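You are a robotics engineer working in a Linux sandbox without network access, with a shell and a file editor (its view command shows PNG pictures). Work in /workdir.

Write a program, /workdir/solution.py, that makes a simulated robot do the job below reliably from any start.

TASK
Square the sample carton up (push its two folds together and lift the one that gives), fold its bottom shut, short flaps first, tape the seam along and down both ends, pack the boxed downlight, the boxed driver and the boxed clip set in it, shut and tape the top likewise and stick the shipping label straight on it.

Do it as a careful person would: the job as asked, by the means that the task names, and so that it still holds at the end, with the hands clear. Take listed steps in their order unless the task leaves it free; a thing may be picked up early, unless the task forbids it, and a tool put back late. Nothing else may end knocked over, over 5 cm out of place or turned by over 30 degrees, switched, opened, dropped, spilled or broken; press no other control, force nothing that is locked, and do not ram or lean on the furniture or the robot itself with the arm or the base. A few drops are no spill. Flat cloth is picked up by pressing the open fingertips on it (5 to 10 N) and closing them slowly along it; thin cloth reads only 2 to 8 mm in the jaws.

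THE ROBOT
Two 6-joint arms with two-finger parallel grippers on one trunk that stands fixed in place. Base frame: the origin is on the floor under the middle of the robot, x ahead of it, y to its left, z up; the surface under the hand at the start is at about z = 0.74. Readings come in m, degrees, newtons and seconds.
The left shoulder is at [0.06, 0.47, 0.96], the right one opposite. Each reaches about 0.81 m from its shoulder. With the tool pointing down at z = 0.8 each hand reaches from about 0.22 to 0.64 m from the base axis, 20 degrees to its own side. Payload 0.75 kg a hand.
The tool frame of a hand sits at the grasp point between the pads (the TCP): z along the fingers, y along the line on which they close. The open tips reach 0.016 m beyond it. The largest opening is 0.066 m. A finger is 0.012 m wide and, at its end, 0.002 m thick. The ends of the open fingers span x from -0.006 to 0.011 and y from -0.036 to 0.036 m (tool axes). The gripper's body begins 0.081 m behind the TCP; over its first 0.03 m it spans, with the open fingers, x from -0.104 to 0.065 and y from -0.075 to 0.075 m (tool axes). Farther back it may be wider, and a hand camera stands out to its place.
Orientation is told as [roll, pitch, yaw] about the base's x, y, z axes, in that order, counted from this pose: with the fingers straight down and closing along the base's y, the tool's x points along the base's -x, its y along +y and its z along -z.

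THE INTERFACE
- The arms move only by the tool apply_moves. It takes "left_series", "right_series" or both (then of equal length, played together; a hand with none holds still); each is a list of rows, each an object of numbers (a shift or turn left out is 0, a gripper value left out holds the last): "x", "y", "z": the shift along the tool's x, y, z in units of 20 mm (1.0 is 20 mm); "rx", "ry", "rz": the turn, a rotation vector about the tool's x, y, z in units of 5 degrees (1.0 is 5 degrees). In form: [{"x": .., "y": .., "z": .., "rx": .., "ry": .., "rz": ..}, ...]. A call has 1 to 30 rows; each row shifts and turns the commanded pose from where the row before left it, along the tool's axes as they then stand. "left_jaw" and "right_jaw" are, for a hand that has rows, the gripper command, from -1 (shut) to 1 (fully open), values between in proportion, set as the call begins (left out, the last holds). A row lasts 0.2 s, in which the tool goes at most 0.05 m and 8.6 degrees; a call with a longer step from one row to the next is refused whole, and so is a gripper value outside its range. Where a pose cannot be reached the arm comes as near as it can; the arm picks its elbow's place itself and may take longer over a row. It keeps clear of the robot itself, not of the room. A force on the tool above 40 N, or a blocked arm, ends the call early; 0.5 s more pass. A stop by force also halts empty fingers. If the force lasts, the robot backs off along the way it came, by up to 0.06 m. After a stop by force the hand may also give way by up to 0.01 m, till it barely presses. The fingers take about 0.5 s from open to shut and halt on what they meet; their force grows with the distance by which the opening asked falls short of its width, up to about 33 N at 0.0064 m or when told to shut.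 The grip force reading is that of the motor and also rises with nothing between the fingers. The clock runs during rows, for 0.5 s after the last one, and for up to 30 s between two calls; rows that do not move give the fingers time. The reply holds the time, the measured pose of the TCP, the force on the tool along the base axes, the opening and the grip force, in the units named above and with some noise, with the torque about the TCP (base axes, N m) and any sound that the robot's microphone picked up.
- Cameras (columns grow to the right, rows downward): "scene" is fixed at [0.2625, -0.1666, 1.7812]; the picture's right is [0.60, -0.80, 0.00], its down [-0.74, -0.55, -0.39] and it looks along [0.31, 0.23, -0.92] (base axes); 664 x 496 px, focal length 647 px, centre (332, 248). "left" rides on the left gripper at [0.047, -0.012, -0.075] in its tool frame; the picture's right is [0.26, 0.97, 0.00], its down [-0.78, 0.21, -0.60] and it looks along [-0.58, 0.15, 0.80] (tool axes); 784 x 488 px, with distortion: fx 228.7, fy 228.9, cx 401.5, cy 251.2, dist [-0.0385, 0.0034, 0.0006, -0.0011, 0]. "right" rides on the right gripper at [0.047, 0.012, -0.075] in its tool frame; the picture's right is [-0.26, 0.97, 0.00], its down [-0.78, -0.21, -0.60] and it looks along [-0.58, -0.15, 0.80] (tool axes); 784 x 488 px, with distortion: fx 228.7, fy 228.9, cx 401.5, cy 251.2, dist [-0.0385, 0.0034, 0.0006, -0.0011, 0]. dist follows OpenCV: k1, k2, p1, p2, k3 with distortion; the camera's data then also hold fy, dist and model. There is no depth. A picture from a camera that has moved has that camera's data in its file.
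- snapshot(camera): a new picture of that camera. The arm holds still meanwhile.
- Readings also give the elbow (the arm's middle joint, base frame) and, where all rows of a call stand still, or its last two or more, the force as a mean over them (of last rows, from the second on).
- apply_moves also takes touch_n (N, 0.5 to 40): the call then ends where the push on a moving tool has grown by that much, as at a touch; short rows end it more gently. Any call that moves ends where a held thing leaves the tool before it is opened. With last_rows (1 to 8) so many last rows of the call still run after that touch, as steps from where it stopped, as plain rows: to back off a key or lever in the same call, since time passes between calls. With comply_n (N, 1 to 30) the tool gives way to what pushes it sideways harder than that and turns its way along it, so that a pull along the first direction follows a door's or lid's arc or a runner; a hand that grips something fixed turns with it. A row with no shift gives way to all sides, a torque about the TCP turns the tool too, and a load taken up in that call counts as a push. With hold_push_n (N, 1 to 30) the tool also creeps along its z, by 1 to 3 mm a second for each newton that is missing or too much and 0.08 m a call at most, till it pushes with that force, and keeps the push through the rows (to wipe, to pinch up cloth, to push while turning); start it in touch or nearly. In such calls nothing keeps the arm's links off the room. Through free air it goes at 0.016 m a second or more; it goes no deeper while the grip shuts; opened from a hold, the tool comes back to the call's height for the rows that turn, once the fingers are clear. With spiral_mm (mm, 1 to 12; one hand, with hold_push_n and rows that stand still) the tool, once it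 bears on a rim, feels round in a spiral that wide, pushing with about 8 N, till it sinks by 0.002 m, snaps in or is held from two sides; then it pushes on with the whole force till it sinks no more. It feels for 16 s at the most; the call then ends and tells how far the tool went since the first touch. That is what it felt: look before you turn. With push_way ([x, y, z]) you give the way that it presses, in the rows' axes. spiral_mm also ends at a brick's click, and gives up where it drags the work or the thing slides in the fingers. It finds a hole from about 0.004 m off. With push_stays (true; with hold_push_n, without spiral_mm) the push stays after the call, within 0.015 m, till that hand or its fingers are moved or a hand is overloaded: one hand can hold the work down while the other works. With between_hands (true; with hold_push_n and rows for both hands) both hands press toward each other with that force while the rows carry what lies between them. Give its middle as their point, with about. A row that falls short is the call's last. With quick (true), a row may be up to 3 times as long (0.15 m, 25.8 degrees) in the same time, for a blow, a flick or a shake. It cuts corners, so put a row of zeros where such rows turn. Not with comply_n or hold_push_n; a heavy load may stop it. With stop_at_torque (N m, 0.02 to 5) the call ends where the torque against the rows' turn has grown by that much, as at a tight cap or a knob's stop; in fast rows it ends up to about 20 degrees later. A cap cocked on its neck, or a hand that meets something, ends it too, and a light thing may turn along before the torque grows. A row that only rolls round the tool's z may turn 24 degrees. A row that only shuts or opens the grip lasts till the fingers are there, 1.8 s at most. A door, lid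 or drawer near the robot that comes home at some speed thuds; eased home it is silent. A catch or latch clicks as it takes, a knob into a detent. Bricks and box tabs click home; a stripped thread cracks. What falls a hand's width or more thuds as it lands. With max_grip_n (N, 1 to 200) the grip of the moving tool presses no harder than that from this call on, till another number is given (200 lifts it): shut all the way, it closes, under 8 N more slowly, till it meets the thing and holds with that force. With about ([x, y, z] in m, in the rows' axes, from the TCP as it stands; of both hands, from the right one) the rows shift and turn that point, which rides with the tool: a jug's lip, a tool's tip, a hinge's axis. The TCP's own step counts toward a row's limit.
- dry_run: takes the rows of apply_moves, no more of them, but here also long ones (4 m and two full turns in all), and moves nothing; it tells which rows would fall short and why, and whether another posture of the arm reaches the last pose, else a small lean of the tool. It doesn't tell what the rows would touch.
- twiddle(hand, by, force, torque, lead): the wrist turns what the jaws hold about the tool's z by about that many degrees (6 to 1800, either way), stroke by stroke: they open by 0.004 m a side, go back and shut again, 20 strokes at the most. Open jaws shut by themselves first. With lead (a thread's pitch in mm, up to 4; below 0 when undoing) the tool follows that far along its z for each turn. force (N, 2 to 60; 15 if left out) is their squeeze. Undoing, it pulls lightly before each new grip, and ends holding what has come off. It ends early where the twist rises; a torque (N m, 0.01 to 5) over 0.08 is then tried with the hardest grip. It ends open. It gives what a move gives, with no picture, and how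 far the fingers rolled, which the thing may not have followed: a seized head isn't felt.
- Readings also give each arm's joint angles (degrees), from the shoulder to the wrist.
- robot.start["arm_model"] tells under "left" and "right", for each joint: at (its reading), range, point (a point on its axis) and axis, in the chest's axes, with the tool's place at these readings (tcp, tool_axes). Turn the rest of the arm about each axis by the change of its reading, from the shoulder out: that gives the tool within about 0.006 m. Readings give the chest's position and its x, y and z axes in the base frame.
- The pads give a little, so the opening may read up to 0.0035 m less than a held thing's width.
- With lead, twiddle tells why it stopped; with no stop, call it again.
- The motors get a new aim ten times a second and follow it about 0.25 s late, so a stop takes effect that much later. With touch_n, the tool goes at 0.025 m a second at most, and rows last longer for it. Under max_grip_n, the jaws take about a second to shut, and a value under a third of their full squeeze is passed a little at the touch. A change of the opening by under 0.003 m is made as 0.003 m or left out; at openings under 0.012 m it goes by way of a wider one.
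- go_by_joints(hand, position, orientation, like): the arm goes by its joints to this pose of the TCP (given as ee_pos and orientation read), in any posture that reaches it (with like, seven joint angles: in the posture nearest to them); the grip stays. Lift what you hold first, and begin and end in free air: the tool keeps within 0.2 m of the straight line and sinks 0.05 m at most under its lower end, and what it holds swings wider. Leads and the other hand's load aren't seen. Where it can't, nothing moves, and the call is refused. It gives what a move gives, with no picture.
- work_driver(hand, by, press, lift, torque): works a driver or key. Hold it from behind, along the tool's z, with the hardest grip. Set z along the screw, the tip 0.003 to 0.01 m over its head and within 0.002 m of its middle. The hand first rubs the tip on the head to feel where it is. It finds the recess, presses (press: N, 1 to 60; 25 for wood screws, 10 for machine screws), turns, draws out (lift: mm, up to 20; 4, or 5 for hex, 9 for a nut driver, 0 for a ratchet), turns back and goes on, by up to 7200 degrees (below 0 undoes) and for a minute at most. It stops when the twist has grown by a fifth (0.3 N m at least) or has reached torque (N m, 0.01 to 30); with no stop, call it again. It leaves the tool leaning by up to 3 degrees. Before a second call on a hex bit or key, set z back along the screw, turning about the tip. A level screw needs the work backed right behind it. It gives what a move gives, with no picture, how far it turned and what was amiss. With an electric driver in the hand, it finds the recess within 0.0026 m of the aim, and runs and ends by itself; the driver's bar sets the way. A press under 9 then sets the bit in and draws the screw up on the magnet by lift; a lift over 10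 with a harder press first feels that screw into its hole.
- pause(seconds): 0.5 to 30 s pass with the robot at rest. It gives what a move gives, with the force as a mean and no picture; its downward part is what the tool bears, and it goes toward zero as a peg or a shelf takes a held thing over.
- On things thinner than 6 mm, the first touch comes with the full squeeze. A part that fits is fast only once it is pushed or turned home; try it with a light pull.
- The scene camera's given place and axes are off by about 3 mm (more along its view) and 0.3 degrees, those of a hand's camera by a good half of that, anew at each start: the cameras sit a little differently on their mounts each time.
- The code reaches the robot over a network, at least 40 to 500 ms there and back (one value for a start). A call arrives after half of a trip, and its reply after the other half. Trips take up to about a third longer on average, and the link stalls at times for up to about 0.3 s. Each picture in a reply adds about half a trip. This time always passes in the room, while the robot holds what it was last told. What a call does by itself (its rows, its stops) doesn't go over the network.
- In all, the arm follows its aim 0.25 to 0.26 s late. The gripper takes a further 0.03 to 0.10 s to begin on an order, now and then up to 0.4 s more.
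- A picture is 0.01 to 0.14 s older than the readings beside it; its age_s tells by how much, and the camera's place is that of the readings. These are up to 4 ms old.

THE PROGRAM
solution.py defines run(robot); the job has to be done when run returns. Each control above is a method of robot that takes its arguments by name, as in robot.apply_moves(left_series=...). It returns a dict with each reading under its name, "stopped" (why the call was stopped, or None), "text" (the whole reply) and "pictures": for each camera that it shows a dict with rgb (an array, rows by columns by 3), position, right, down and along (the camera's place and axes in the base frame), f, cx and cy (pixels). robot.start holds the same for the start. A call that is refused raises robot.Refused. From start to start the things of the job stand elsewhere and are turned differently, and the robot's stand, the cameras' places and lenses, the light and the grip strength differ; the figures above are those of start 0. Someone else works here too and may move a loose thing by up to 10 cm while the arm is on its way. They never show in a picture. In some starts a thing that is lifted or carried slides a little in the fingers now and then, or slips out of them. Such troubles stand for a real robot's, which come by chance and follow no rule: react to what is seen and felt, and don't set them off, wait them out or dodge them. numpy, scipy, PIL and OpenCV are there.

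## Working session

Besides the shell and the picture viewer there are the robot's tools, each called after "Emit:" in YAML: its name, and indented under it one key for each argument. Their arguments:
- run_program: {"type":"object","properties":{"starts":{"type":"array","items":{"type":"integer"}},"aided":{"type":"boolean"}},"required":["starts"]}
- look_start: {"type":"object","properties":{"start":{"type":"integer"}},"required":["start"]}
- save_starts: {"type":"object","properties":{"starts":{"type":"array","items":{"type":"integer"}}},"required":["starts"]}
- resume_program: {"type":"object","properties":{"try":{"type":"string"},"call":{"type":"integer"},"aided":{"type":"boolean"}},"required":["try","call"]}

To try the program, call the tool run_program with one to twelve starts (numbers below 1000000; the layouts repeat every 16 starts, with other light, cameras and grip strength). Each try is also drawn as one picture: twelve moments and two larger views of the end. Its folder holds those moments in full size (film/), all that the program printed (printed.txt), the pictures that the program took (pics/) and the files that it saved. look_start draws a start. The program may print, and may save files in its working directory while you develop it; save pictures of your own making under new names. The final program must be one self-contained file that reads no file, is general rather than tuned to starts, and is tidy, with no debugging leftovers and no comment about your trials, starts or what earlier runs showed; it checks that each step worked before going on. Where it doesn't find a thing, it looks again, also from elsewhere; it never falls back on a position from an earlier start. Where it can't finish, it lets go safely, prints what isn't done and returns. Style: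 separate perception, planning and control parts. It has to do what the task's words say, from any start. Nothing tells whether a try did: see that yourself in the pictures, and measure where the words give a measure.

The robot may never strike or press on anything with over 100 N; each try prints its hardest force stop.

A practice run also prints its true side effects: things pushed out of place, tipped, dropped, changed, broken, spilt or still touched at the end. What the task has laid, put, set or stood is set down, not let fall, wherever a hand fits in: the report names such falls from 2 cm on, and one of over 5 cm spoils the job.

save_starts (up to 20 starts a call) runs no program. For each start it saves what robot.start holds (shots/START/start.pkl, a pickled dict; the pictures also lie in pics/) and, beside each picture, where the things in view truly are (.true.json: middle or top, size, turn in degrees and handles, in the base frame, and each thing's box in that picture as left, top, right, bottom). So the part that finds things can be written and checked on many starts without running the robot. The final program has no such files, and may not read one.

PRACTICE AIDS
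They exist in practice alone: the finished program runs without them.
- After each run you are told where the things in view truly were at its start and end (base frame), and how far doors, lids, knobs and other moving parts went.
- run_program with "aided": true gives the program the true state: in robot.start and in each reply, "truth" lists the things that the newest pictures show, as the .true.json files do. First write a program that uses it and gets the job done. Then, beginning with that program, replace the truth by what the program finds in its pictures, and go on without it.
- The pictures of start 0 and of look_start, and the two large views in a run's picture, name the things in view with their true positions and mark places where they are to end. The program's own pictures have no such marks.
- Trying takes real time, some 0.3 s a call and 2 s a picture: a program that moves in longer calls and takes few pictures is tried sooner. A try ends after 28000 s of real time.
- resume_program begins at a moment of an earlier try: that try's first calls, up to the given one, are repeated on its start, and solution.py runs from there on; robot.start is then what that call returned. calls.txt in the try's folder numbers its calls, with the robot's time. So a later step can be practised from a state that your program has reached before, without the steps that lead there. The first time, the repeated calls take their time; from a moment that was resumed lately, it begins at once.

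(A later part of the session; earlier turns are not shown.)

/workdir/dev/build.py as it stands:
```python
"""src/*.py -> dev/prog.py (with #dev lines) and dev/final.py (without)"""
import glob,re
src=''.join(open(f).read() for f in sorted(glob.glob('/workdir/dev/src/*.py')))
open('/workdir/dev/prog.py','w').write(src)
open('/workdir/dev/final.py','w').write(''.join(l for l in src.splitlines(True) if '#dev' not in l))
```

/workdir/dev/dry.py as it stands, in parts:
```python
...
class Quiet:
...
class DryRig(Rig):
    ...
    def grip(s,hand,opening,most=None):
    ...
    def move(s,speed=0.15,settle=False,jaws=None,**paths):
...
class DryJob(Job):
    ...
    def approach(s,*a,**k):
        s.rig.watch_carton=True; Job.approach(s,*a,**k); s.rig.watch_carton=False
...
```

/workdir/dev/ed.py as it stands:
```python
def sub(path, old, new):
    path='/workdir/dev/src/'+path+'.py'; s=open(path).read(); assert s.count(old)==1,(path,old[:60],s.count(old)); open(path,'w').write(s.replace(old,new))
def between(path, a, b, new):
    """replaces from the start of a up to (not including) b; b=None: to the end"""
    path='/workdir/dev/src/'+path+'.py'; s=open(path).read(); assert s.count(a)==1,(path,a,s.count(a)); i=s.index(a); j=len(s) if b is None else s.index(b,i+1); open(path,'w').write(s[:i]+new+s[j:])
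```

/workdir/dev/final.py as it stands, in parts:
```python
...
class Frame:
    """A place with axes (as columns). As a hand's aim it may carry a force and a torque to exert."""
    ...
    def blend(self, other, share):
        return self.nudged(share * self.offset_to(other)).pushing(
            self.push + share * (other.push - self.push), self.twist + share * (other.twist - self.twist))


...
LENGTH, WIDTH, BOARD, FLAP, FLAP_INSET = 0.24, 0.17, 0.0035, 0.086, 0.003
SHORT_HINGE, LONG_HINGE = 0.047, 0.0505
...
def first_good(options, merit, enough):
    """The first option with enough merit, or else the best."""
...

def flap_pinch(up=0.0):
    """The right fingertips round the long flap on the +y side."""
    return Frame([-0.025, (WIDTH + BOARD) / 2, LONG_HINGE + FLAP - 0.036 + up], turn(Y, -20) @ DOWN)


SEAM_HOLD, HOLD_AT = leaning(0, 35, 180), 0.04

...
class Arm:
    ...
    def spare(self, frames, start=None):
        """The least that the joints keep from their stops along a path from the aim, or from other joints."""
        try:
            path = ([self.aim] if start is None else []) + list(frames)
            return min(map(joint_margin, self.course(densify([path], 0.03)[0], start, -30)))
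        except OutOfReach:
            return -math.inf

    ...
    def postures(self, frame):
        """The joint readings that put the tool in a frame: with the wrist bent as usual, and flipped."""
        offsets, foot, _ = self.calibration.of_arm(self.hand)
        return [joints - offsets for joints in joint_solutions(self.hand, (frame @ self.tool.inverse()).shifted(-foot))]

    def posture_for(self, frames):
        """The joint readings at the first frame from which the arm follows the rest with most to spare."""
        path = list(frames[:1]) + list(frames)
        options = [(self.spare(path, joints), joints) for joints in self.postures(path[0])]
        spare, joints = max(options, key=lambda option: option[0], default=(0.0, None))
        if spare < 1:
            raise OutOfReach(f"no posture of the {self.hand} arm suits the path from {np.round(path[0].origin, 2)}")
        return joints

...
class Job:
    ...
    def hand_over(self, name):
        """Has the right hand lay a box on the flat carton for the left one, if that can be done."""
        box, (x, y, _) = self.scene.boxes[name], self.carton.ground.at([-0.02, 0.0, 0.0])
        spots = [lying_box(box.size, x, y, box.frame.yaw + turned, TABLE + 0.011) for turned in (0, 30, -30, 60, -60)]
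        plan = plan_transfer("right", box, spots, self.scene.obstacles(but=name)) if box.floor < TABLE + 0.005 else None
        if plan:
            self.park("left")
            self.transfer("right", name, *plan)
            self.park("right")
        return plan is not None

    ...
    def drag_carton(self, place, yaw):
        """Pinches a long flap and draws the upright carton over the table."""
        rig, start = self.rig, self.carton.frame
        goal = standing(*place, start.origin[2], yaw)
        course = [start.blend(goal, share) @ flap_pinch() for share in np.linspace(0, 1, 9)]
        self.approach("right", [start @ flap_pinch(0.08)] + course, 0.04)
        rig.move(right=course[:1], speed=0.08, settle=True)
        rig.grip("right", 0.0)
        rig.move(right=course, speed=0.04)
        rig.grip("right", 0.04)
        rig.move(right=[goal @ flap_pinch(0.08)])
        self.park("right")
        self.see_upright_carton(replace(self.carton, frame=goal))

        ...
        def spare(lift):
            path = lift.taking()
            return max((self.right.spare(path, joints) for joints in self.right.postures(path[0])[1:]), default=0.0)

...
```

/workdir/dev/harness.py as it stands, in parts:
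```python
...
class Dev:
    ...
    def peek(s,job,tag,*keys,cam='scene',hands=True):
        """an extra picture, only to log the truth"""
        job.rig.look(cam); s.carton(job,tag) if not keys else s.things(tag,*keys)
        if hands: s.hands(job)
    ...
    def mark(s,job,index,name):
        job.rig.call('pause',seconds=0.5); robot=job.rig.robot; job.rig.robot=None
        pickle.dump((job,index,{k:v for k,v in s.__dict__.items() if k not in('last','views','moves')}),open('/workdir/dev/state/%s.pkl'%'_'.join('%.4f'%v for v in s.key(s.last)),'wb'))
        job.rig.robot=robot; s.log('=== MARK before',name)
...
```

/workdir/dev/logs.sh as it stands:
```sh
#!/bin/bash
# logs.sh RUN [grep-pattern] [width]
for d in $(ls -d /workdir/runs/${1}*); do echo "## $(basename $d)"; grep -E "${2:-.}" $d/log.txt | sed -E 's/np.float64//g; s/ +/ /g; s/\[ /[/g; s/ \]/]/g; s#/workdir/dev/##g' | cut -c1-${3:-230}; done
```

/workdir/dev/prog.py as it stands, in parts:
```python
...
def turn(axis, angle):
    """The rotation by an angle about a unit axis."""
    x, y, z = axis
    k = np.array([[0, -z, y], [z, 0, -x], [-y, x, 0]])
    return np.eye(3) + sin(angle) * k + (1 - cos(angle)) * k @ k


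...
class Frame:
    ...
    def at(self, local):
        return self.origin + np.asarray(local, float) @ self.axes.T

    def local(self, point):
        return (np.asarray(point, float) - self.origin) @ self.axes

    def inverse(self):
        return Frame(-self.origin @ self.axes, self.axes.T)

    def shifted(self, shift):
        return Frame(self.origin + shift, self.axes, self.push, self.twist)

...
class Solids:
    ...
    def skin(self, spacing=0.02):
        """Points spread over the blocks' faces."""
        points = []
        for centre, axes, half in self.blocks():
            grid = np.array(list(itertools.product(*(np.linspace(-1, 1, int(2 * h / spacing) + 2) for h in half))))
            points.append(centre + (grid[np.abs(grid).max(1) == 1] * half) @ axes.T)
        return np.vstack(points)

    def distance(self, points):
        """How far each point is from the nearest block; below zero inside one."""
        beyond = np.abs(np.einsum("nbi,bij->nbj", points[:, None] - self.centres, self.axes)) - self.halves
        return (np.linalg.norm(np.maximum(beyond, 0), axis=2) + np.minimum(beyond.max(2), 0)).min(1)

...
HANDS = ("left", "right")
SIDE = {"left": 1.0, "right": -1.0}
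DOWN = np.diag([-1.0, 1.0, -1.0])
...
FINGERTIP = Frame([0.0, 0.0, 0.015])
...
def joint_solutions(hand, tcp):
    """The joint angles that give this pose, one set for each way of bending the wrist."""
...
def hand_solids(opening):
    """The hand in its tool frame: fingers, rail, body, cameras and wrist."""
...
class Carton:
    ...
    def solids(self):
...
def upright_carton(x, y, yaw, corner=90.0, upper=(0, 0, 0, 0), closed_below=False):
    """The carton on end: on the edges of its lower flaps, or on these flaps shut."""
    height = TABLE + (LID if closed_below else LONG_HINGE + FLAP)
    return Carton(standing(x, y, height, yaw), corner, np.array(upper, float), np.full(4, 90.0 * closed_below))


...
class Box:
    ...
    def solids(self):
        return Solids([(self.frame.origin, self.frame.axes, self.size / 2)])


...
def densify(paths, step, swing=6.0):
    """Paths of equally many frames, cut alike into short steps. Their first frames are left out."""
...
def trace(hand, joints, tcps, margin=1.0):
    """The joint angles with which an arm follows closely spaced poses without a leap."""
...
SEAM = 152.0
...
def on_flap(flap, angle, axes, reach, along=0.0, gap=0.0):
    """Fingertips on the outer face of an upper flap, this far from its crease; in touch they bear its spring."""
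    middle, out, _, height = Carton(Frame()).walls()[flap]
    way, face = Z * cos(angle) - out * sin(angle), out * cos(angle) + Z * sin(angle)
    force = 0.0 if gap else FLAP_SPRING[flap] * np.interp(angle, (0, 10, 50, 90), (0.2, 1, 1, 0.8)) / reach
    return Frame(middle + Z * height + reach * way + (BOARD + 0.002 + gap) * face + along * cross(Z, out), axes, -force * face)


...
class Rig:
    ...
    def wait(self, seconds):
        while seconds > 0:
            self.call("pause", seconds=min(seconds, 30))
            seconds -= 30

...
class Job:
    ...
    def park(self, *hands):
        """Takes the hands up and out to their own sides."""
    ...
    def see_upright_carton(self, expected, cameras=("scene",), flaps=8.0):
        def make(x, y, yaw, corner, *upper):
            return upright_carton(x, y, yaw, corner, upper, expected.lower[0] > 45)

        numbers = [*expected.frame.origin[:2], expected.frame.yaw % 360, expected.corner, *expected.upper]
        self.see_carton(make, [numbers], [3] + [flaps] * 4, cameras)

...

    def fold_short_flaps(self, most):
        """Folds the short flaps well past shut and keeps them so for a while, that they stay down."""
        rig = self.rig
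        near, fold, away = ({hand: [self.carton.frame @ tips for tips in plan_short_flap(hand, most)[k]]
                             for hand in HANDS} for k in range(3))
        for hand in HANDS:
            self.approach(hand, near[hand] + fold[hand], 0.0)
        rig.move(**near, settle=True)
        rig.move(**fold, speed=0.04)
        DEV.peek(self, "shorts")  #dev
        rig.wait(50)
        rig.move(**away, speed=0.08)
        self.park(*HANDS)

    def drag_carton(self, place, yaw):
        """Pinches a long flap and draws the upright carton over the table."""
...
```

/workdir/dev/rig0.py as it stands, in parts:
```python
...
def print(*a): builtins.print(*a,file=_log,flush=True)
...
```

Emit:
resume_program:
  try: "074_start11"
  call: 409
  aided: true

```text
start 11: the program ran to its end; ended at 976 s after 93 calls; force stops 0; side effects: none; picture: runs/075_start11/film.png
truly, at the start (base frame, m): sample carton middle [0.378, 0.009, 0.742], turned -102.0 degrees; boxed downlight middle [0.495, 0.324, 0.761], turned -60.0 degrees; sample carton inside top [0.334, 0.018, 0.828], turned -102.0 degrees; boxed driver middle [0.305, 0.422, 0.756], turned 6.0 degrees; boxed clip set middle [0.321, 0.292, 0.755], turned -37.0 degrees; shipping label middle [0.66, -0.255, 0.815], turned -91.0 degrees; sample carton back wall middle [0.343, -0.158, 0.752], turned to 178.0 degrees (shut 90.0, open 0.0); sample carton back bottom flap middle [0.251, -0.138, 0.752], turned to 0.0 degrees (shut 90.0, open 0.0); sample carton left wall middle [0.385, 0.043, 0.749], turned to 2.0 degrees (shut 90.0, open 0.0); sample carton back top flap middle [0.434, -0.177, 0.752], turned to 0.0 degrees (shut 90.0, open 0.0); sample carton front bottom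 flap middle [0.286, 0.028, 0.742], turned to 0.0 degrees (shut 90.0, open 0.0); sample carton left bottom flap middle [0.297, 0.062, 0.749], turned to 0.0 degrees (shut 90.0, open 0.0); sample carton front top flap middle [0.469, -0.011, 0.742], turned to 0.0 degrees (shut 90.0, open 0.0); sample carton left top flap middle [0.473, 0.024, 0.749], turned to 0.0 degrees (shut 90.0, open 0.0); leaflet middle [0.727, 0.136, 0.873], turned -86.0 degrees; red tape gun middle [0.428, -0.428, 0.769], turned -16.0 degrees
truly, at the end (base frame, m): sample carton middle [0.357, -0.067, 0.792], turned 179.0 degrees; boxed downlight middle [0.355, -0.035, 0.768], turned 178.0 degrees; boxed driver middle [0.315, 0.045, 0.763], turned -1.0 degrees; boxed clip set middle [0.417, 0.045, 0.762], turned -179.0 degrees; shipping label middle [0.66, -0.255, 0.815], turned -91.0 degrees; sample carton left top flap middle [0.478, 0.019, 0.882], turned to -0.0 degrees (shut 90.0, open 0.0); sample carton back top flap middle [0.354, 0.108, 0.886], turned to -1.5 degrees (shut 90.0, open 0.0); sample carton front top flap middle [0.357, -0.066, 0.886], turned to 0.7 degrees (shut 90.0, open 0.0); sample carton left wall middle [0.478, 0.019, 0.792], turned to 88.2 degrees (shut 90.0, open 0.0); sample carton right top flap middle [0.234, 0.022, 0.882], turned to 0.0 degrees (shut 90.0, open 0.0); sample carton back wall middle [0.354, 0.107, 0.792], turned to 91.8 degrees (shut 90.0, open 0.0); sample carton left bottom flap middle [0.434, 0.018, 0.746], turned to 89.9 degrees (shut 90.0, open 0.0); sample carton back bottom flap middle [0.354, 0.064, 0.742], turned to 90.1 degrees (shut 90.0, open 0.0); sample carton front bottom flap middle [0.358, -0.024, 0.742], turned to 90.1 degrees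 (shut 90.0, open 0.0); sample carton right wall middle [0.234, 0.022, 0.792], turned to 88.2 degrees (shut 90.0, open 0.0); sample carton right bottom flap middle [0.277, 0.022, 0.746], turned to 89.9 degrees (shut 90.0, open 0.0)
truly, parts that move: sample carton back wall turns from 90 (shut) to 0 (open) degrees: 178 at the start, 91.8 to 178 on the way, 91.8 at the end; sample carton back bottom flap turns from 90 (shut) to 0 (open) degrees: 0 at the start, 0 to 90.4 on the way, 90.1 at the end; sample carton left wall turns from 90 (shut) to 0 (open) degrees: 2 at the start, 2 to 88.2 on the way, 88.2 at the end; sample carton back top flap turns from 90 (shut) to 0 (open) degrees: 0 at the start, -2 to 0 on the way, -1.5 at the end; sample carton front bottom flap turns from 90 (shut) to 0 (open) degrees: 0 at the start, 0 to 90.3 on the way, 90.1 at the end; sample carton left bottom flap turns from 90 (shut) to 0 (open) degrees: 0 at the start, 0 to 93.5 on the way, 89.9 at the end; sample carton front top flap turns from 90 (shut) to 0 (open) degrees: 0 at the start, 0 to 1.5 on the way, 0.7 at the end; sample carton left top flap turns from 90 (shut) to 0 (open) degrees: 0 at the start, 0 to 0 on the way, -0 at the end
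```

```bash
cd /workdir && dev/logs.sh 075 ' T | l |MARK|EXC|HEARD|STOP' 200
```

```text
## 075_start11
413/831 T est [498. 326. 761.] 120 boxed downlight [495 324 761] yaw -60.0 tilt 0
415/835 at downlight l [500 325 759] miss [1 0 1 0 0 0] F [-4 2 3] op 66 q [14 33 102 17 36 -63] |
417/838 has downlight l [492 335 838] miss [-1 0 -4 0 1 0] F [0 -1 -6] op 55 q [13 22 102 14 48 -60] |
427/856 l [357 -4 897] miss [-1 1 -2 0 0 0] F [-1 -1 -4] op 55 q [49 40 61 24 75 -144] |
430/861 l [358 -7 775] miss [0 0 2 0 0 0] F [0 1 0] op 55 q [50 50 68 28 60 -151] |
434/867 T set boxed downlight [353 -10 768] yaw 175.0 tilt 0
434/867 l [356 -10 828] miss [-2 -3 0 0 0 0] F [0 0 -3] op 62 q [50 45 66 26 66 -148] |
438/874 T shoved boxed downlight [353 -28 768] yaw 174.0 tilt 0
438/874 l [360 12 764] miss [2 -3 3 -1 0 0] F [-4 6 1] op 0 q [50 52 63 19 67 -143] |
441/879 T packed boxed downlight [353 -28 768] yaw 174.0 tilt 0 boxed driver [305 422 756] yaw 6.0 tilt 0 boxed clip set [318 339 755] yaw 0.0 tilt 0
446/886 T est [306. 423. 756.] 6 boxed driver [305 422 756] yaw 6.0 tilt 0
451/894 at driver l [306 423 748] miss [1 0 0 0 0 0] F [1 0 2] op 66 q [10 17 137 3 33 9] |
453/897 has driver l [312 424 833] miss [0 0 0 0 0 0] F [0 0 -4] op 45 q [9 1 134 2 52 9] |
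463/913 l [314 39 884] miss [0 0 1 0 0 0] F [0 -2 -3] op 45 q [59 42 57 1 92 55] |
466/918 l [318 45 767] miss [4 1 9 0 0 0] F [-1 3 8] op 45 q [59 49 67 1 75 54] |
470/924 T set boxed driver [313 46 763] yaw 0.0 tilt 0
470/924 l [316 46 813] miss [2 2 -1 0 0 0] F [1 -1 -3] op 54 q [59 45 65 1 81 54] |
473/928 T packed boxed downlight [354 -32 768] yaw 177.0 tilt 0 boxed driver [313 46 763] yaw 0.0 tilt 0 boxed clip set [318 339 755] yaw 0.0 tilt 0
477/933 T est [321. 340. 755.] -180 boxed clip set [318 339 755] yaw 0.0 tilt 0
480/939 at clip set l [318 340 748] miss [0 0 0 0 0 0] F [0 0 1] op 66 q [22 28 119 9 54 10] |
482/942 has clip set l [337 339 829] miss [1 0 0 0 0 0] F [0 0 -3] op 48 q [21 18 113 8 69 12] |
491/959 l [426 40 884] miss [0 0 0 0 0 0] F [-4 6 -1] op 48 q [59 44 56 -24 78 -123] |
494/964 l [426 44 765] miss [1 -2 6 0 0 0] F [-2 2 8] op 48 q [58 52 65 -27 62 -116] |
498/970 T set boxed clip set [417 45 762] yaw -179.0 tilt 0
498/970 l [426 46 810] miss [0 0 -4 0 0 0] F [0 0 -3] op 57 q [58 48 63 -25 68 -119] |
501/974 T packed boxed downlight [355 -35 768] yaw 178.0 tilt 0 boxed driver [315 45 763] yaw -1.0 tilt 0 boxed clip set [417 45 762] yaw -179.0 tilt 0
502/976 === MARK before end
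```

```bash
cd /workdir && cat > /tmp/p.py <<'EOF'
from prog import *
np.set_printoptions(suppress=True,linewidth=220,precision=0)
SH=hand_solids(0).skin(0.012); body=SH[SH[:,2]<-0.005]
def path(hand,C,lean,side,yaw,along,most=124):
    s=SIDE[hand]
    def tips(a,gap=0.0):
        axes=turn(X,side)@turn(Y,s*np.interp(a,(0,most),(lean,0)))@turn(Z,yaw)@DOWN
        return C.frame@on_flap(HANDS.index(hand),a,axes,0.05,along,gap)
    return [tips(0,0.04).shifted(0.09*Z),tips(0,0.02)]+[tips(a) for a in np.r_[np.arange(0,most,10),most]],[0,0]+list(np.r_[np.arange(0,most,10),most])
for hand in HANDS:
  out=[]
  for lean,side,yaw,along in itertools.product((35,45),(-30,-20,-10,10,20,30),(-90,90,0,180),(0,-0.02,0.02,-0.035,0.035)):
    w=[]
    for x,y in ((0.385,-0.04),(0.418,-0.04),(0.385,0.0)):
      C=upright_carton(x,y,SEAM,closed_below=True); P,A=path(hand,C,lean,side,yaw,along)
      T=[p@FINGERTIP.inverse() for p in P]; S=joint_solutions(hand,T[0])
      try: Q=np.array(trace(hand,S[0],densify([[T[0]]+T],0.03)[0],-30)); m=min(map(joint_margin,Q)); sg=np.abs(Q[:,4]).min()
      except Exception: m=-99; sg=0
      w.append(min(m,sg-5))
    if min(w)>3:
      cl=min(replace(C,upper=np.array([a,a,0,0.])).solids().distance(t.at(body)).min() for t,a in zip(T,A))
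      other=max((-SIDE[hand]*C.frame.local(t.at(SH))[:,0]).max() for t in T)
      out.append((round(cl*1000),round(other*1000),round(min(w)),lean,side,yaw,along))
  print(hand,sorted([o for o in out if o[1]<-8],reverse=True)[:12])
EOF
./py /tmp/p.py
```

```text
left [(6, -11, 14, 45, -20, 0, -0.035), (6, -11, 10, 45, 20, 0, 0.035), (5, -11, 20, 45, 10, 0, 0.02), (5, -11, 18, 45, -10, 0, -0.02), (2, -11, 21, 45, 10, 0, 0.035), (2, -11, 21, 35, 10, 0, 0.035), (2, -11, 20, 45, -10, 0, -0.035), (2, -11, 20, 35, 10, 0, 0.02), (2, -11, 20, 35, -10, 0, -0.035), (2, -11, 18, 35, -10, 0, -0.02), (2, -11, 14, 35, -20, 0, -0.035), (2, -11, 10, 35, 20, 0, 0.035)]
right []
```

```bash
cd /workdir && sed -i 's/for hand in HANDS:/for hand in HANDS[1:]:/; s/itertools.product((35,45),(-30,-20,-10,10,20,30)/itertools.product((25,30,35),(-45,-40,-30,-20)/; s/if o\[1\]<-8/if o[1]<40/' /tmp/p.py && ./py /tmp/p.py; sed -i 's/C=upright_carton(x,y,SEAM,/C=upright_carton(x,y,125,/;s/(25,30,35),(-45,-40,-30,-20)/(35,45),(-30,-20,-10)/' /tmp/p.py && ./py /tmp/p.py; cat dev/exp/039.py | head -60
```

```text
right [(-2, 2, 15, 25, -30, 90, -0.035), (-2, 2, 15, 25, -30, -90, -0.035), (-2, 2, 12, 25, -40, 90, 0), (-2, 2, 12, 25, -40, -90, 0), (-2, 2, 11, 30, -40, 90, -0.02), (-2, 2, 11, 30, -40, -90, -0.02), (-2, 2, 11, 25, -40, 90, -0.02), (-2, 2, 11, 25, -40, -90, -0.02), (-2, 2, 10, 35, -40, 90, -0.035), (-2, 2, 10, 35, -40, -90, -0.035), (-2, 2, 10, 30, -40, 90, -0.035), (-2, 2, 10, 30, -40, -90, -0.035)]
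right [(8, 2, 17, 45, -10, -90, 0.02), (8, 2, 4, 45, -10, -90, 0.035), (7, 2, 24, 45, -20, -90, 0.035), (6, -11, 24, 45, -20, 180, 0.035), (5, 2, 27, 45, -20, -90, 0.02), (5, -11, 17, 45, -10, 180, 0.02), (3, 2, 19, 45, -30, -90, 0.035), (2, 2, 32, 35, -20, -90, 0.02), (2, 2, 30, 35, -10, -90, 0), (2, 2, 29, 35, -20, -90, 0.035), (2, 2, 26, 45, -10, -90, 0), (2, 2, 20, 35, -10, -90, 0.02)]
import sys; sys.path.insert(0,'/workdir/dev')
from rig0 import *
@safe
def run(robot):
    g=Rig(robot); D=DOWN_AXES; tip=np.array([0,0,0.015])
    g.T('a'); m,F=upframe(g)
    tz=lambda h:((g.pose(h)[0]+g.pose(h)[1]@tip-m)@F)
    def rep(n):
        g.T(n); print('     ',(1000*tz('left')).round(),(1000*tz('right')).round(),g.r['left_wrist_force'],g.r['right_wrist_force'],g.r['right_opening'])
    def H(z): R=F@turn(X,-10-max(z-0.04,0)*150)@turn(Z,-90)@D; return (m+F@[0,-0.008,0.047+z]-R@tip,R)
    def Pn(f,back=0,t=50):
        Q=F@turn(X,-f); R=Q@turn(Y,t)@turn(Z,180)@D
        return (m+F@[0,-0.085,0.0505]+Q@[0.095,-0.002,0.066]-R[:,2]*back,R)
    g.path(jaw={'left':0.2},left=[Pn(0,0.08)]); g.path(step=0.008,left=[Pn(0)]); g.grip('left',-1,4); rep('pinch')
    g.path(deg=4,left=[Pn(f) for f in (10,20,30,40)]); rep('f40')
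    g.path(step=0.01,right=[H(0.04),H(0.12)]); g.go('right',g.cmd['right'][0]+np.array([-0.05,-0.15,0.0])); rep('out'); g.mark('pinch40')
    g.path(deg=4,left=[Pn(f) for f in (50,60,70)]); rep('f70')
    g.grip('left',0,4); g.path(deg=4,left=[Pn(f) for f in (60,50,40,30)]); rep('b30'); g.path(step=0.01,left=[Pn(30,0.07)]); rep('rel'); g.mark('one long')
```

```bash
cd /workdir && cat > /tmp/e.py <<'EOF'
from ed import *
sub('60_job','def fold_short_flaps(self, most):','def fold_short_flaps(self, most, seconds=50):')
sub('60_job','rig.wait(50)','rig.wait(seconds)')
EOF
./py /tmp/e.py && python3 dev/build.py && cat > solution.py <<'EOF'
import sys; sys.path.insert(0,'/workdir/dev')
import harness
from prog import *
def f(job,dev,mark):
    job.park('left'); job.see_upright_carton(job.carton)
    job.drag_carton(job.work,90); mark('shorts')
    for t in (120,300):
        job.fold_short_flaps(126,t); dev.peek(job,'rest %d'%t,hands=False); job.rig.wait(30); dev.peek(job,'rest later',hands=False)
def run(robot): harness.run(robot,extra=f,skip=True)
EOF
```

```text
(no output)
```

Emit:
resume_program:
  try: "075_start11"
  call: 502
  aided: true

```text
start 11: the program ran to its end; ended at 981 s after 5 calls; force stops 0; side effects: boxed downlight was let fall 2 cm into its place; picture: runs/076_start11/film.png
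truly, at the start (base frame, m): sample carton middle [0.378, 0.009, 0.742], turned -102.0 degrees; boxed downlight middle [0.495, 0.324, 0.761], turned -60.0 degrees; sample carton inside top [0.334, 0.018, 0.828], turned -102.0 degrees; boxed driver middle [0.305, 0.422, 0.756], turned 6.0 degrees; boxed clip set middle [0.321, 0.292, 0.755], turned -37.0 degrees; shipping label middle [0.66, -0.255, 0.815], turned -91.0 degrees; sample carton back wall middle [0.343, -0.158, 0.752], turned to 178.0 degrees (shut 90.0, open 0.0); sample carton back bottom flap middle [0.251, -0.138, 0.752], turned to 0.0 degrees (shut 90.0, open 0.0); sample carton left wall middle [0.385, 0.043, 0.749], turned to 2.0 degrees (shut 90.0, open 0.0); sample carton back top flap middle [0.434, -0.177, 0.752], turned to 0.0 degrees (shut 90.0, open 0.0); sample carton front bottom flap middle [0.286, 0.028, 0.742], turned to 0.0 degrees (shut 90.0, open 0.0); sample carton left bottom flap middle [0.297, 0.062, 0.749], turned to 0.0 degrees (shut 90.0, open 0.0); sample carton front top flap middle [0.469, -0.011, 0.742], turned to 0.0 degrees (shut 90.0, open 0.0); sample carton left top flap middle [0.473, 0.024, 0.749], turned to 0.0 degrees (shut 90.0, open 0.0); leaflet middle [0.727, 0.136, 0.873], turned -86.0 degrees; red tape gun middle [0.428, -0.428, 0.769], turned -16.0 degrees
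truly, at the end (base frame, m): sample carton middle [0.357, -0.058, 0.792], turned 180.0 degrees; boxed downlight middle [0.489, 0.334, 0.761], turned -60.0 degrees; sample carton inside top [0.358, 0.028, 0.748], turned 180.0 degrees; boxed driver middle [0.31, 0.045, 0.763], turned -1.0 degrees; boxed clip set middle [0.417, 0.044, 0.762], turned 180.0 degrees; shipping label middle [0.66, -0.255, 0.815], turned -91.0 degrees; red tape gun middle [0.422, -0.415, 0.769], turned -6.0 degrees
truly, parts that move: sample carton back wall turns from 90 (shut) to 0 (open) degrees: 178 at the start, 91.8 to 178 on the way, 91.8 at the end; sample carton back bottom flap turns from 90 (shut) to 0 (open) degrees: 0 at the start, 0 to 90.3 on the way, 90.2 at the end; sample carton left wall turns from 90 (shut) to 0 (open) degrees: 2 at the start, 2 to 88.2 on the way, 88.2 at the end; sample carton back top flap turns from 90 (shut) to 0 (open) degrees: 0 at the start, -0.5 to 0 on the way, -0.5 at the end; sample carton front bottom flap turns from 90 (shut) to 0 (open) degrees: 0 at the start, 0 to 90.2 on the way, 90.2 at the end; sample carton left bottom flap turns from 90 (shut) to 0 (open) degrees: 0 at the start, 0 to 90 on the way, 90 at the end; sample carton front top flap turns from 90 (shut) to 0 (open) degrees: 0 at the start, 0 to 0.7 on the way, 0.7 at the end; sample carton left top flap turns from 90 (shut) to 0 (open) degrees: 0 at the start, 0 to 0 on the way, -0 at the end
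```

```bash
cd /workdir && dev/logs.sh 076 . 260
```

```text
## 076_start11
502/976 RESUMED 1.80
505/979 C seen 107/117 doubt [0.6 0.3 0.2 0.3] est [360 30 794] yaw 179.8 th 88 up [0 1 2 -1] | true [354 29 792] yaw 0.3 top [0 0 100] bb=90 fb=90 lb=90 rb=90 th=88
507/981 postures []
507/981 EXC File "prog.py", line 2066, in drag_carton
 self.approach("right", [start @ flap_pinch(0.08)] + course, 0.04)
 ~~~~~~~~~~~~~^^^^^^^^^^^^^^^^^^^^^^^^^^^^^^^^^^^^^^^^^^^^^^^^^^^^
 File "prog.py", line 1794, in approach
 self.rig.swing(hand, arm.posture_for(path))
 ~~~~~~~~~~~~~~~^^^^^^
 File "prog.py", line 1605, in posture_for
 raise OutOfReach(f"no posture of the {self.hand} arm suits the path from {np.round(path[0].origin, 2)}")
prog.OutOfReach: no posture of the right arm suits the path from [0.4 -0.1 1.]
507/981 END real 3 s
```

```bash
cd /workdir && cat > /tmp/e.py <<'EOF'
from ed import *
between('46_plan_flaps','def flap_pinch(up=0.0):','SEAM_HOLD, HOLD_AT','''PINCHES = ((-0.025, -20), (0.0, -10), (0.0, 0), (0.0, 10), (0.025, 20))


def plan_drag(start, goal, along, lean):
    """The right fingertips' path down round the long flap on the +y side, to the goal with it, and up."""
    pinch = Frame([along, (WIDTH + BOARD) / 2, LONG_HINGE + FLAP - 0.036], turn(Y, lean) @ DOWN)
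    course = [start.blend(goal, share) @ pinch for share in np.linspace(0, 1, 9)]
    return [course[0].shifted(0.065 * Z)] + course + [course[-1].shifted(0.065 * Z)]


''')
between('60_job','        course = [start.blend(goal, share) @ flap_pinch()','        self.park("right")\n        self.see_upright_carton(replace(self.carton, frame=goal))','''        path = first_good((plan_drag(start, goal, *pinch) for pinch in PINCHES), self.right.best_spare, 8.0)
        self.approach("right", path, 0.04)
        rig.move(right=path[1:2], speed=0.08, settle=True)
        rig.grip("right", 0.0)
        rig.move(right=path[1:-1], speed=0.04)
        DEV.peek(self, "dragged")  #dev
        rig.grip("right", 0.04)
        rig.move(right=path[-1:])
''')
sub('50_control','''    def posture_for(self, frames):''','''    def best_spare(self, frames):
        return max((self.spare(frames[:1] + frames, joints) for joints in self.postures(frames[0])), default=-math.inf)

    def posture_for(self, frames):''')
EOF
./py /tmp/e.py && python3 dev/build.py && cat > /tmp/p.py <<'EOF'
from dry import *
prog.DEV=Quiet(); j=DryJob(11)
for px,wx in ((0.36,0.385),(0.378,0.418)):
  for yaw in (90,125,152):
    print(px,yaw,[round(max(j.right.best_spare(plan_drag(upright_carton(px,0.03,180,closed_below=True).frame,upright_carton(wx,-0.04,yaw,closed_below=True).frame,*p)),-99)) for p in PINCHES])
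EOF
./py /tmp/p.py
```

```text
0.36 90 [-99, 25, 35, 26, -99]
0.36 125 [-99, 25, 35, 39, 31]
0.36 152 [-99, 25, 35, 40, 45]
0.378 90 [-99, 18, 30, 21, -99]
0.378 125 [-99, 18, 30, 38, 29]
0.378 152 [-99, 18, 30, 38, 44]
```

Emit:
resume_program:
  try: "075_start11"
  call: 501
  aided: true

```text
start 11: the program ran to its end; ended at 1566 s after 67 calls; force stops 0; side effects: none; picture: runs/077_start11/film.png
truly, at the start (base frame, m): sample carton middle [0.378, 0.009, 0.742], turned -102.0 degrees; boxed downlight middle [0.495, 0.324, 0.761], turned -60.0 degrees; sample carton inside top [0.334, 0.018, 0.828], turned -102.0 degrees; boxed driver middle [0.305, 0.422, 0.756], turned 6.0 degrees; boxed clip set middle [0.321, 0.292, 0.755], turned -37.0 degrees; shipping label middle [0.66, -0.255, 0.815], turned -91.0 degrees; sample carton back wall middle [0.343, -0.158, 0.752], turned to 178.0 degrees (shut 90.0, open 0.0); sample carton back bottom flap middle [0.251, -0.138, 0.752], turned to 0.0 degrees (shut 90.0, open 0.0); sample carton left wall middle [0.385, 0.043, 0.749], turned to 2.0 degrees (shut 90.0, open 0.0); sample carton back top flap middle [0.434, -0.177, 0.752], turned to 0.0 degrees (shut 90.0, open 0.0); sample carton front bottom flap middle [0.286, 0.028, 0.742], turned to 0.0 degrees (shut 90.0, open 0.0); sample carton left bottom flap middle [0.297, 0.062, 0.749], turned to 0.0 degrees (shut 90.0, open 0.0); sample carton front top flap middle [0.469, -0.011, 0.742], turned to 0.0 degrees (shut 90.0, open 0.0); sample carton left top flap middle [0.473, 0.024, 0.749], turned to 0.0 degrees (shut 90.0, open 0.0); leaflet middle [0.727, 0.136, 0.873], turned -86.0 degrees; red tape gun middle [0.428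, -0.428, 0.769], turned -16.0 degrees
truly, at the end (base frame, m): sample carton middle [0.292, -0.044, 0.792], turned 91.0 degrees; boxed downlight middle [0.323, -0.042, 0.768], turned 90.0 degrees; sample carton inside top [0.378, -0.042, 0.748], turned 91.0 degrees; boxed driver middle [0.402, 0.002, 0.763], turned -89.0 degrees; boxed clip set middle [0.406, -0.1, 0.762], turned 93.0 degrees; shipping label middle [0.66, -0.255, 0.815], turned -91.0 degrees; red tape gun middle [0.422, -0.415, 0.769], turned -6.0 degrees
truly, parts that move: sample carton back wall turns from 90 (shut) to 0 (open) degrees: 178 at the start, 91.8 to 178 on the way, 91.8 at the end; sample carton back bottom flap turns from 90 (shut) to 0 (open) degrees: 0 at the start, 0 to 90.3 on the way, 90 at the end; sample carton left wall turns from 90 (shut) to 0 (open) degrees: 2 at the start, 2 to 88.2 on the way, 88.2 at the end; sample carton back top flap turns from 90 (shut) to 0 (open) degrees: 0 at the start, -1.8 to 0 on the way, -0.9 at the end; sample carton front bottom flap turns from 90 (shut) to 0 (open) degrees: 0 at the start, 0 to 90.2 on the way, 90 at the end; sample carton left bottom flap turns from 90 (shut) to 0 (open) degrees: 0 at the start, 0 to 90 on the way, 89.7 at the end; sample carton front top flap turns from 90 (shut) to 0 (open) degrees: 0 at the start, -0.2 to 0.9 on the way, -0.1 at the end; sample carton left top flap turns from 90 (shut) to 0 (open) degrees: 0 at the start, 0 to 124.4 on the way, 75.2 at the end
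```

```bash
cd /workdir && dev/logs.sh 077 . 260
```

```text
## 077_start11
502/976 RESUMED 3.50
505/978 C seen 108/122 doubt [0.6 0.3 0.2 0.4] est [361 22 794] yaw 179.5 th 88 up [4 1 2 -2] | true [356 20 792] yaw 179.3 top [0 0 100] bb=90 fb=90 lb=90 rb=90 th=88
517/1002 C dragged est [361 22 794] yaw 179.5 th 88 up [4 1 2 -2] | true [378 -40 792] yaw 91.4 top [0 0 100] bb=90 fb=90 lb=90 rb=90 th=88
517/1002 r [297 -40 894] miss [-1 0 0 0 0 0] F [-3 -5 0] op 2 q [59 24 87 7 63 -32] |
523/1012 C seen 117/121 doubt [0.3 0.4 0.2 0.3] est [384 -38 794] yaw 91.5 th 88 up [0 1 0 0] | true [378 -39 792] yaw 91.4 top [0 0 100] bb=90 fb=90 lb=90 rb=90 th=88
524/1013 === MARK before shorts
530/1031 C shorts est [384 -38 794] yaw 91.5 th 88 up [0 1 0 0] | true [378 -40 792] yaw 91.3 top [0 0 100] bb=90 fb=90 lb=90 lt=124 rb=90 rt=123 th=88
530/1031 l [424 43 819] miss [7 4 3 0 0 1] F [-2 4 4] op 0 q [56 40 75 -20 53 64] | r [426 -117 818] miss [5 -3 2 0 0 -1] F [-2 -4 4] op 0 q [50 30 94 -21 45 64] |
541/1166 C rest 120 est [384 -38 794] yaw 91.5 th 88 up [0 1 0 0] | true [378 -39 792] yaw 91.3 top [0 0 100] bb=90 fb=90 lb=90 lt=124 rb=90 rt=123 th=88
543/1197 C rest later est [384 -38 794] yaw 91.5 th 88 up [0 1 0 0] | true [378 -39 792] yaw 91.3 top [0 0 100] bb=90 fb=90 lb=90 lt=124 rb=90 rt=123 th=88
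550/1216 C shorts est [384 -38 794] yaw 91.5 th 88 up [0 1 0 0] | true [378 -40 792] yaw 91.3 top [0 0 100] bb=90 fb=90 lb=90 lt=124 rb=90 rt=124 th=88
550/1216 l [416 41 816] miss [-1 2 0 0 0 0] F [-3 5 3] op 0 q [57 41 75 -20 54 64] | r [421 -115 816] miss [0 -2 0 0 0 0] F [-3 -3 5] op 0 q [50 30 94 -20 44 64] |
567/1535 C rest 300 est [384 -38 794] yaw 91.5 th 88 up [0 1 0 0] | true [379 -39 792] yaw 91.3 top [0 0 100] bb=90 fb=90 lb=90 lt=124 rb=90 rt=124 th=88
569/1566 C rest later est [384 -38 794] yaw 91.5 th 88 up [0 1 0 0] | true [379 -39 792] yaw 91.3 top [0 0 100] bb=90 fb=90 lb=90 lt=124 rb=90 rt=124 th=88
569/1566 END real 294 s
```

```bash
cd /workdir; ls dev/exp | tr '\n' ' '; cat dev/exp/038.py 2>/dev/null | head -40; tail -n 30 runs/038*/printed.txt | cut -c1-220
```

```text
026.py 033.py 036.py 039.py 044.py 045.py 048.py 049.py 052.py 053.py look_walls.py 
```

```bash
cd /workdir && ls runs | tr '\n' ' ' | cut -c1-900; echo; ls runs/038*; cat runs/038*/solution.py 2>/dev/null | head -40
```

```text
002_start0 003_start0 004_start9 005_start9 006_start9 007_start11 008_start11 009_start11 010_start11 011_start11 012_start11 013_start11 014_start11 015_start11 016_start11 017_start11 018_start11 019_start11 020_start11 021_start11 022_start11 023_start11 024_start11 025_start11 026_start11 027_start11 028_start11 029_start11 030_start11 031_start11 032_start11 033_start11 034_start11 035_start11 036_start11 037_start11 038_start11 039_start11 040_start11 041_start11 042_start11 043_start11 044_start11 045_start11 046_start11 047_start11 048_start11 049_start11 050_start11 051_start11 052_start11 053_start11 054_start11 054_start12 054_start3 055_start0 055_start11 055_start14 055_start4 056_start1 056_start10 056_start11 056_start12 056_start15 056_start2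 056_start5 056_start8 057_start11 057_start13 057_start3 057_start6 057_start7 057_start9 058_start11 059_start11 059_start12 059_

a.pkl
a.png
calls.txt
film
film.png
h-12.pkl
h-12.png
h-25.pkl
h-25.png
h0.pkl
h0.png
h40.pkl
h40.png
log.txt
pics
printed.txt
solution.py
import sys; sys.path.insert(0,'/workdir/dev')
from rig0 import *
@safe
def run(robot):
    g=Rig(robot); D=DOWN_AXES; tip=np.array([0,0,0.015])
    g.T('a'); m,F=upframe(g)
    tz=lambda h:((g.pose(h)[0]+g.pose(h)[1]@tip-m)@F)
    def rep(n):
        g.T(n); print('     ',(1000*tz('left')).round(),(1000*tz('right')).round(),g.r['left_wrist_force'],g.r['right_wrist_force'],g.r['right_opening'])
    def H(z): R=F@turn(X,-10-max(z-0.04,0)*150)@turn(Z,-90)@D; return (m+F@[0,-0.008,0.047+z]-R@tip,R)
    g.path(jaw={'right':1},right=[H(0.12),H(0.04)]); rep('h40')
    for z in (0.0,-0.012,-0.025): g.path(step=0.005,right=[H(z)]); rep('h%d'%(z*1000))
    g.path(step=0.005,right=[H(-0.012)]); g.mark('holder')
    def Pn(f,back=0,t=50):
        Q=F@turn(X,-f); R=Q@turn(Y,t)@D
        return (m+F@[0,-0.085,0.0505]+Q@[0.095,-0.002,0.066]-R[:,2]*back,R)
    g.path(jaw={'left':0.2},left=[Pn(0,0.08)]); g.path(step=0.008,left=[Pn(0)]); g.grip('left',-1,4); rep('pinch')
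    g.path(deg=4,left=[Pn(f) for f in (10,20,30,40)]); rep('f40')
    g.path(step=0.01,right=[H(0.04),H(0.12)]); g.go('right',g.cmd['right'][0]+np.array([-0.05,-0.15,0.0])); rep('out'); g.mark('pinch40')
    g.path(deg=4,left=[Pn(f) for f in (50,60,70)]); rep('f70')
    g.grip('left',0,4); g.path(deg=4,left=[Pn(f) for f in (60,50,40,30)]); rep('b30'); g.path(step=0.01,left=[Pn(30,0.07)]); rep('rel'); g.mark('one long')
```

```bash
cd /workdir && cut -c1-200 runs/038*/log.txt | head -30; ./py - <<'EOF'
from PIL import Image
a=Image.open('/workdir/runs/038_start11/h-12.png'); print(a.size); a.resize((a.width*2//3,a.height*2//3)).save('/workdir/pics/m.png') if a.width>900 else a.save('/workdir/pics/m.png')
EOF
```

```text
  T a lb=76 rb=74 th=88 mid [398 -47 876] top [-0. -0. -1.] len [-0.82  0.57  0.  ] e0.5 
  T h40 lb=76 rb=74 th=88 mid [398 -47 876] top [-0. -0. -1.] len [-0.82  0.57  0.  ] e0.5 
      [ 224. -206.  201.] [-2. -4. 75.] [2.0, -1.6, 0.5] [-5.0, -6.2, -2.5] 0.0655
  T h0 lb=90 rb=84 th=88 mid [398 -46 876] top [-0. -0. -1.] len [-0.82  0.57  0.  ] e0.5 
      [ 224. -206.  201.] [-2. -7. 46.] [1.4, -2.0, 0.7] [-0.8, -0.4, 4.9] 0.0603
  T h-12 lb=101 rb=96 th=88 mid [398 -46 876] top [-0.  0. -1.] len [-0.82  0.57  0.  ] e0.5 
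      [ 224. -206.  201.] [-1. -7. 30.] [1.6, -1.6, 0.6] [0.2, 0.6, 2.1] 0.061
  T h-25 lb=108 rb=102 th=88 mid [398 -47 876] top [-0. -0. -1.] len [-0.82  0.57  0.  ] e0.5 
      [ 224. -206.  201.] [-0. -7. 19.] [1.6, -1.0, 0.8] [0.4, 1.2, 4.3] 0.0648
MARK holder 253.1
LIMIT left 18 22 [0.321 0.132 1.052] [ 56. -12. 117. -15.  30. 189.]
EXIT
(664, 496)
```

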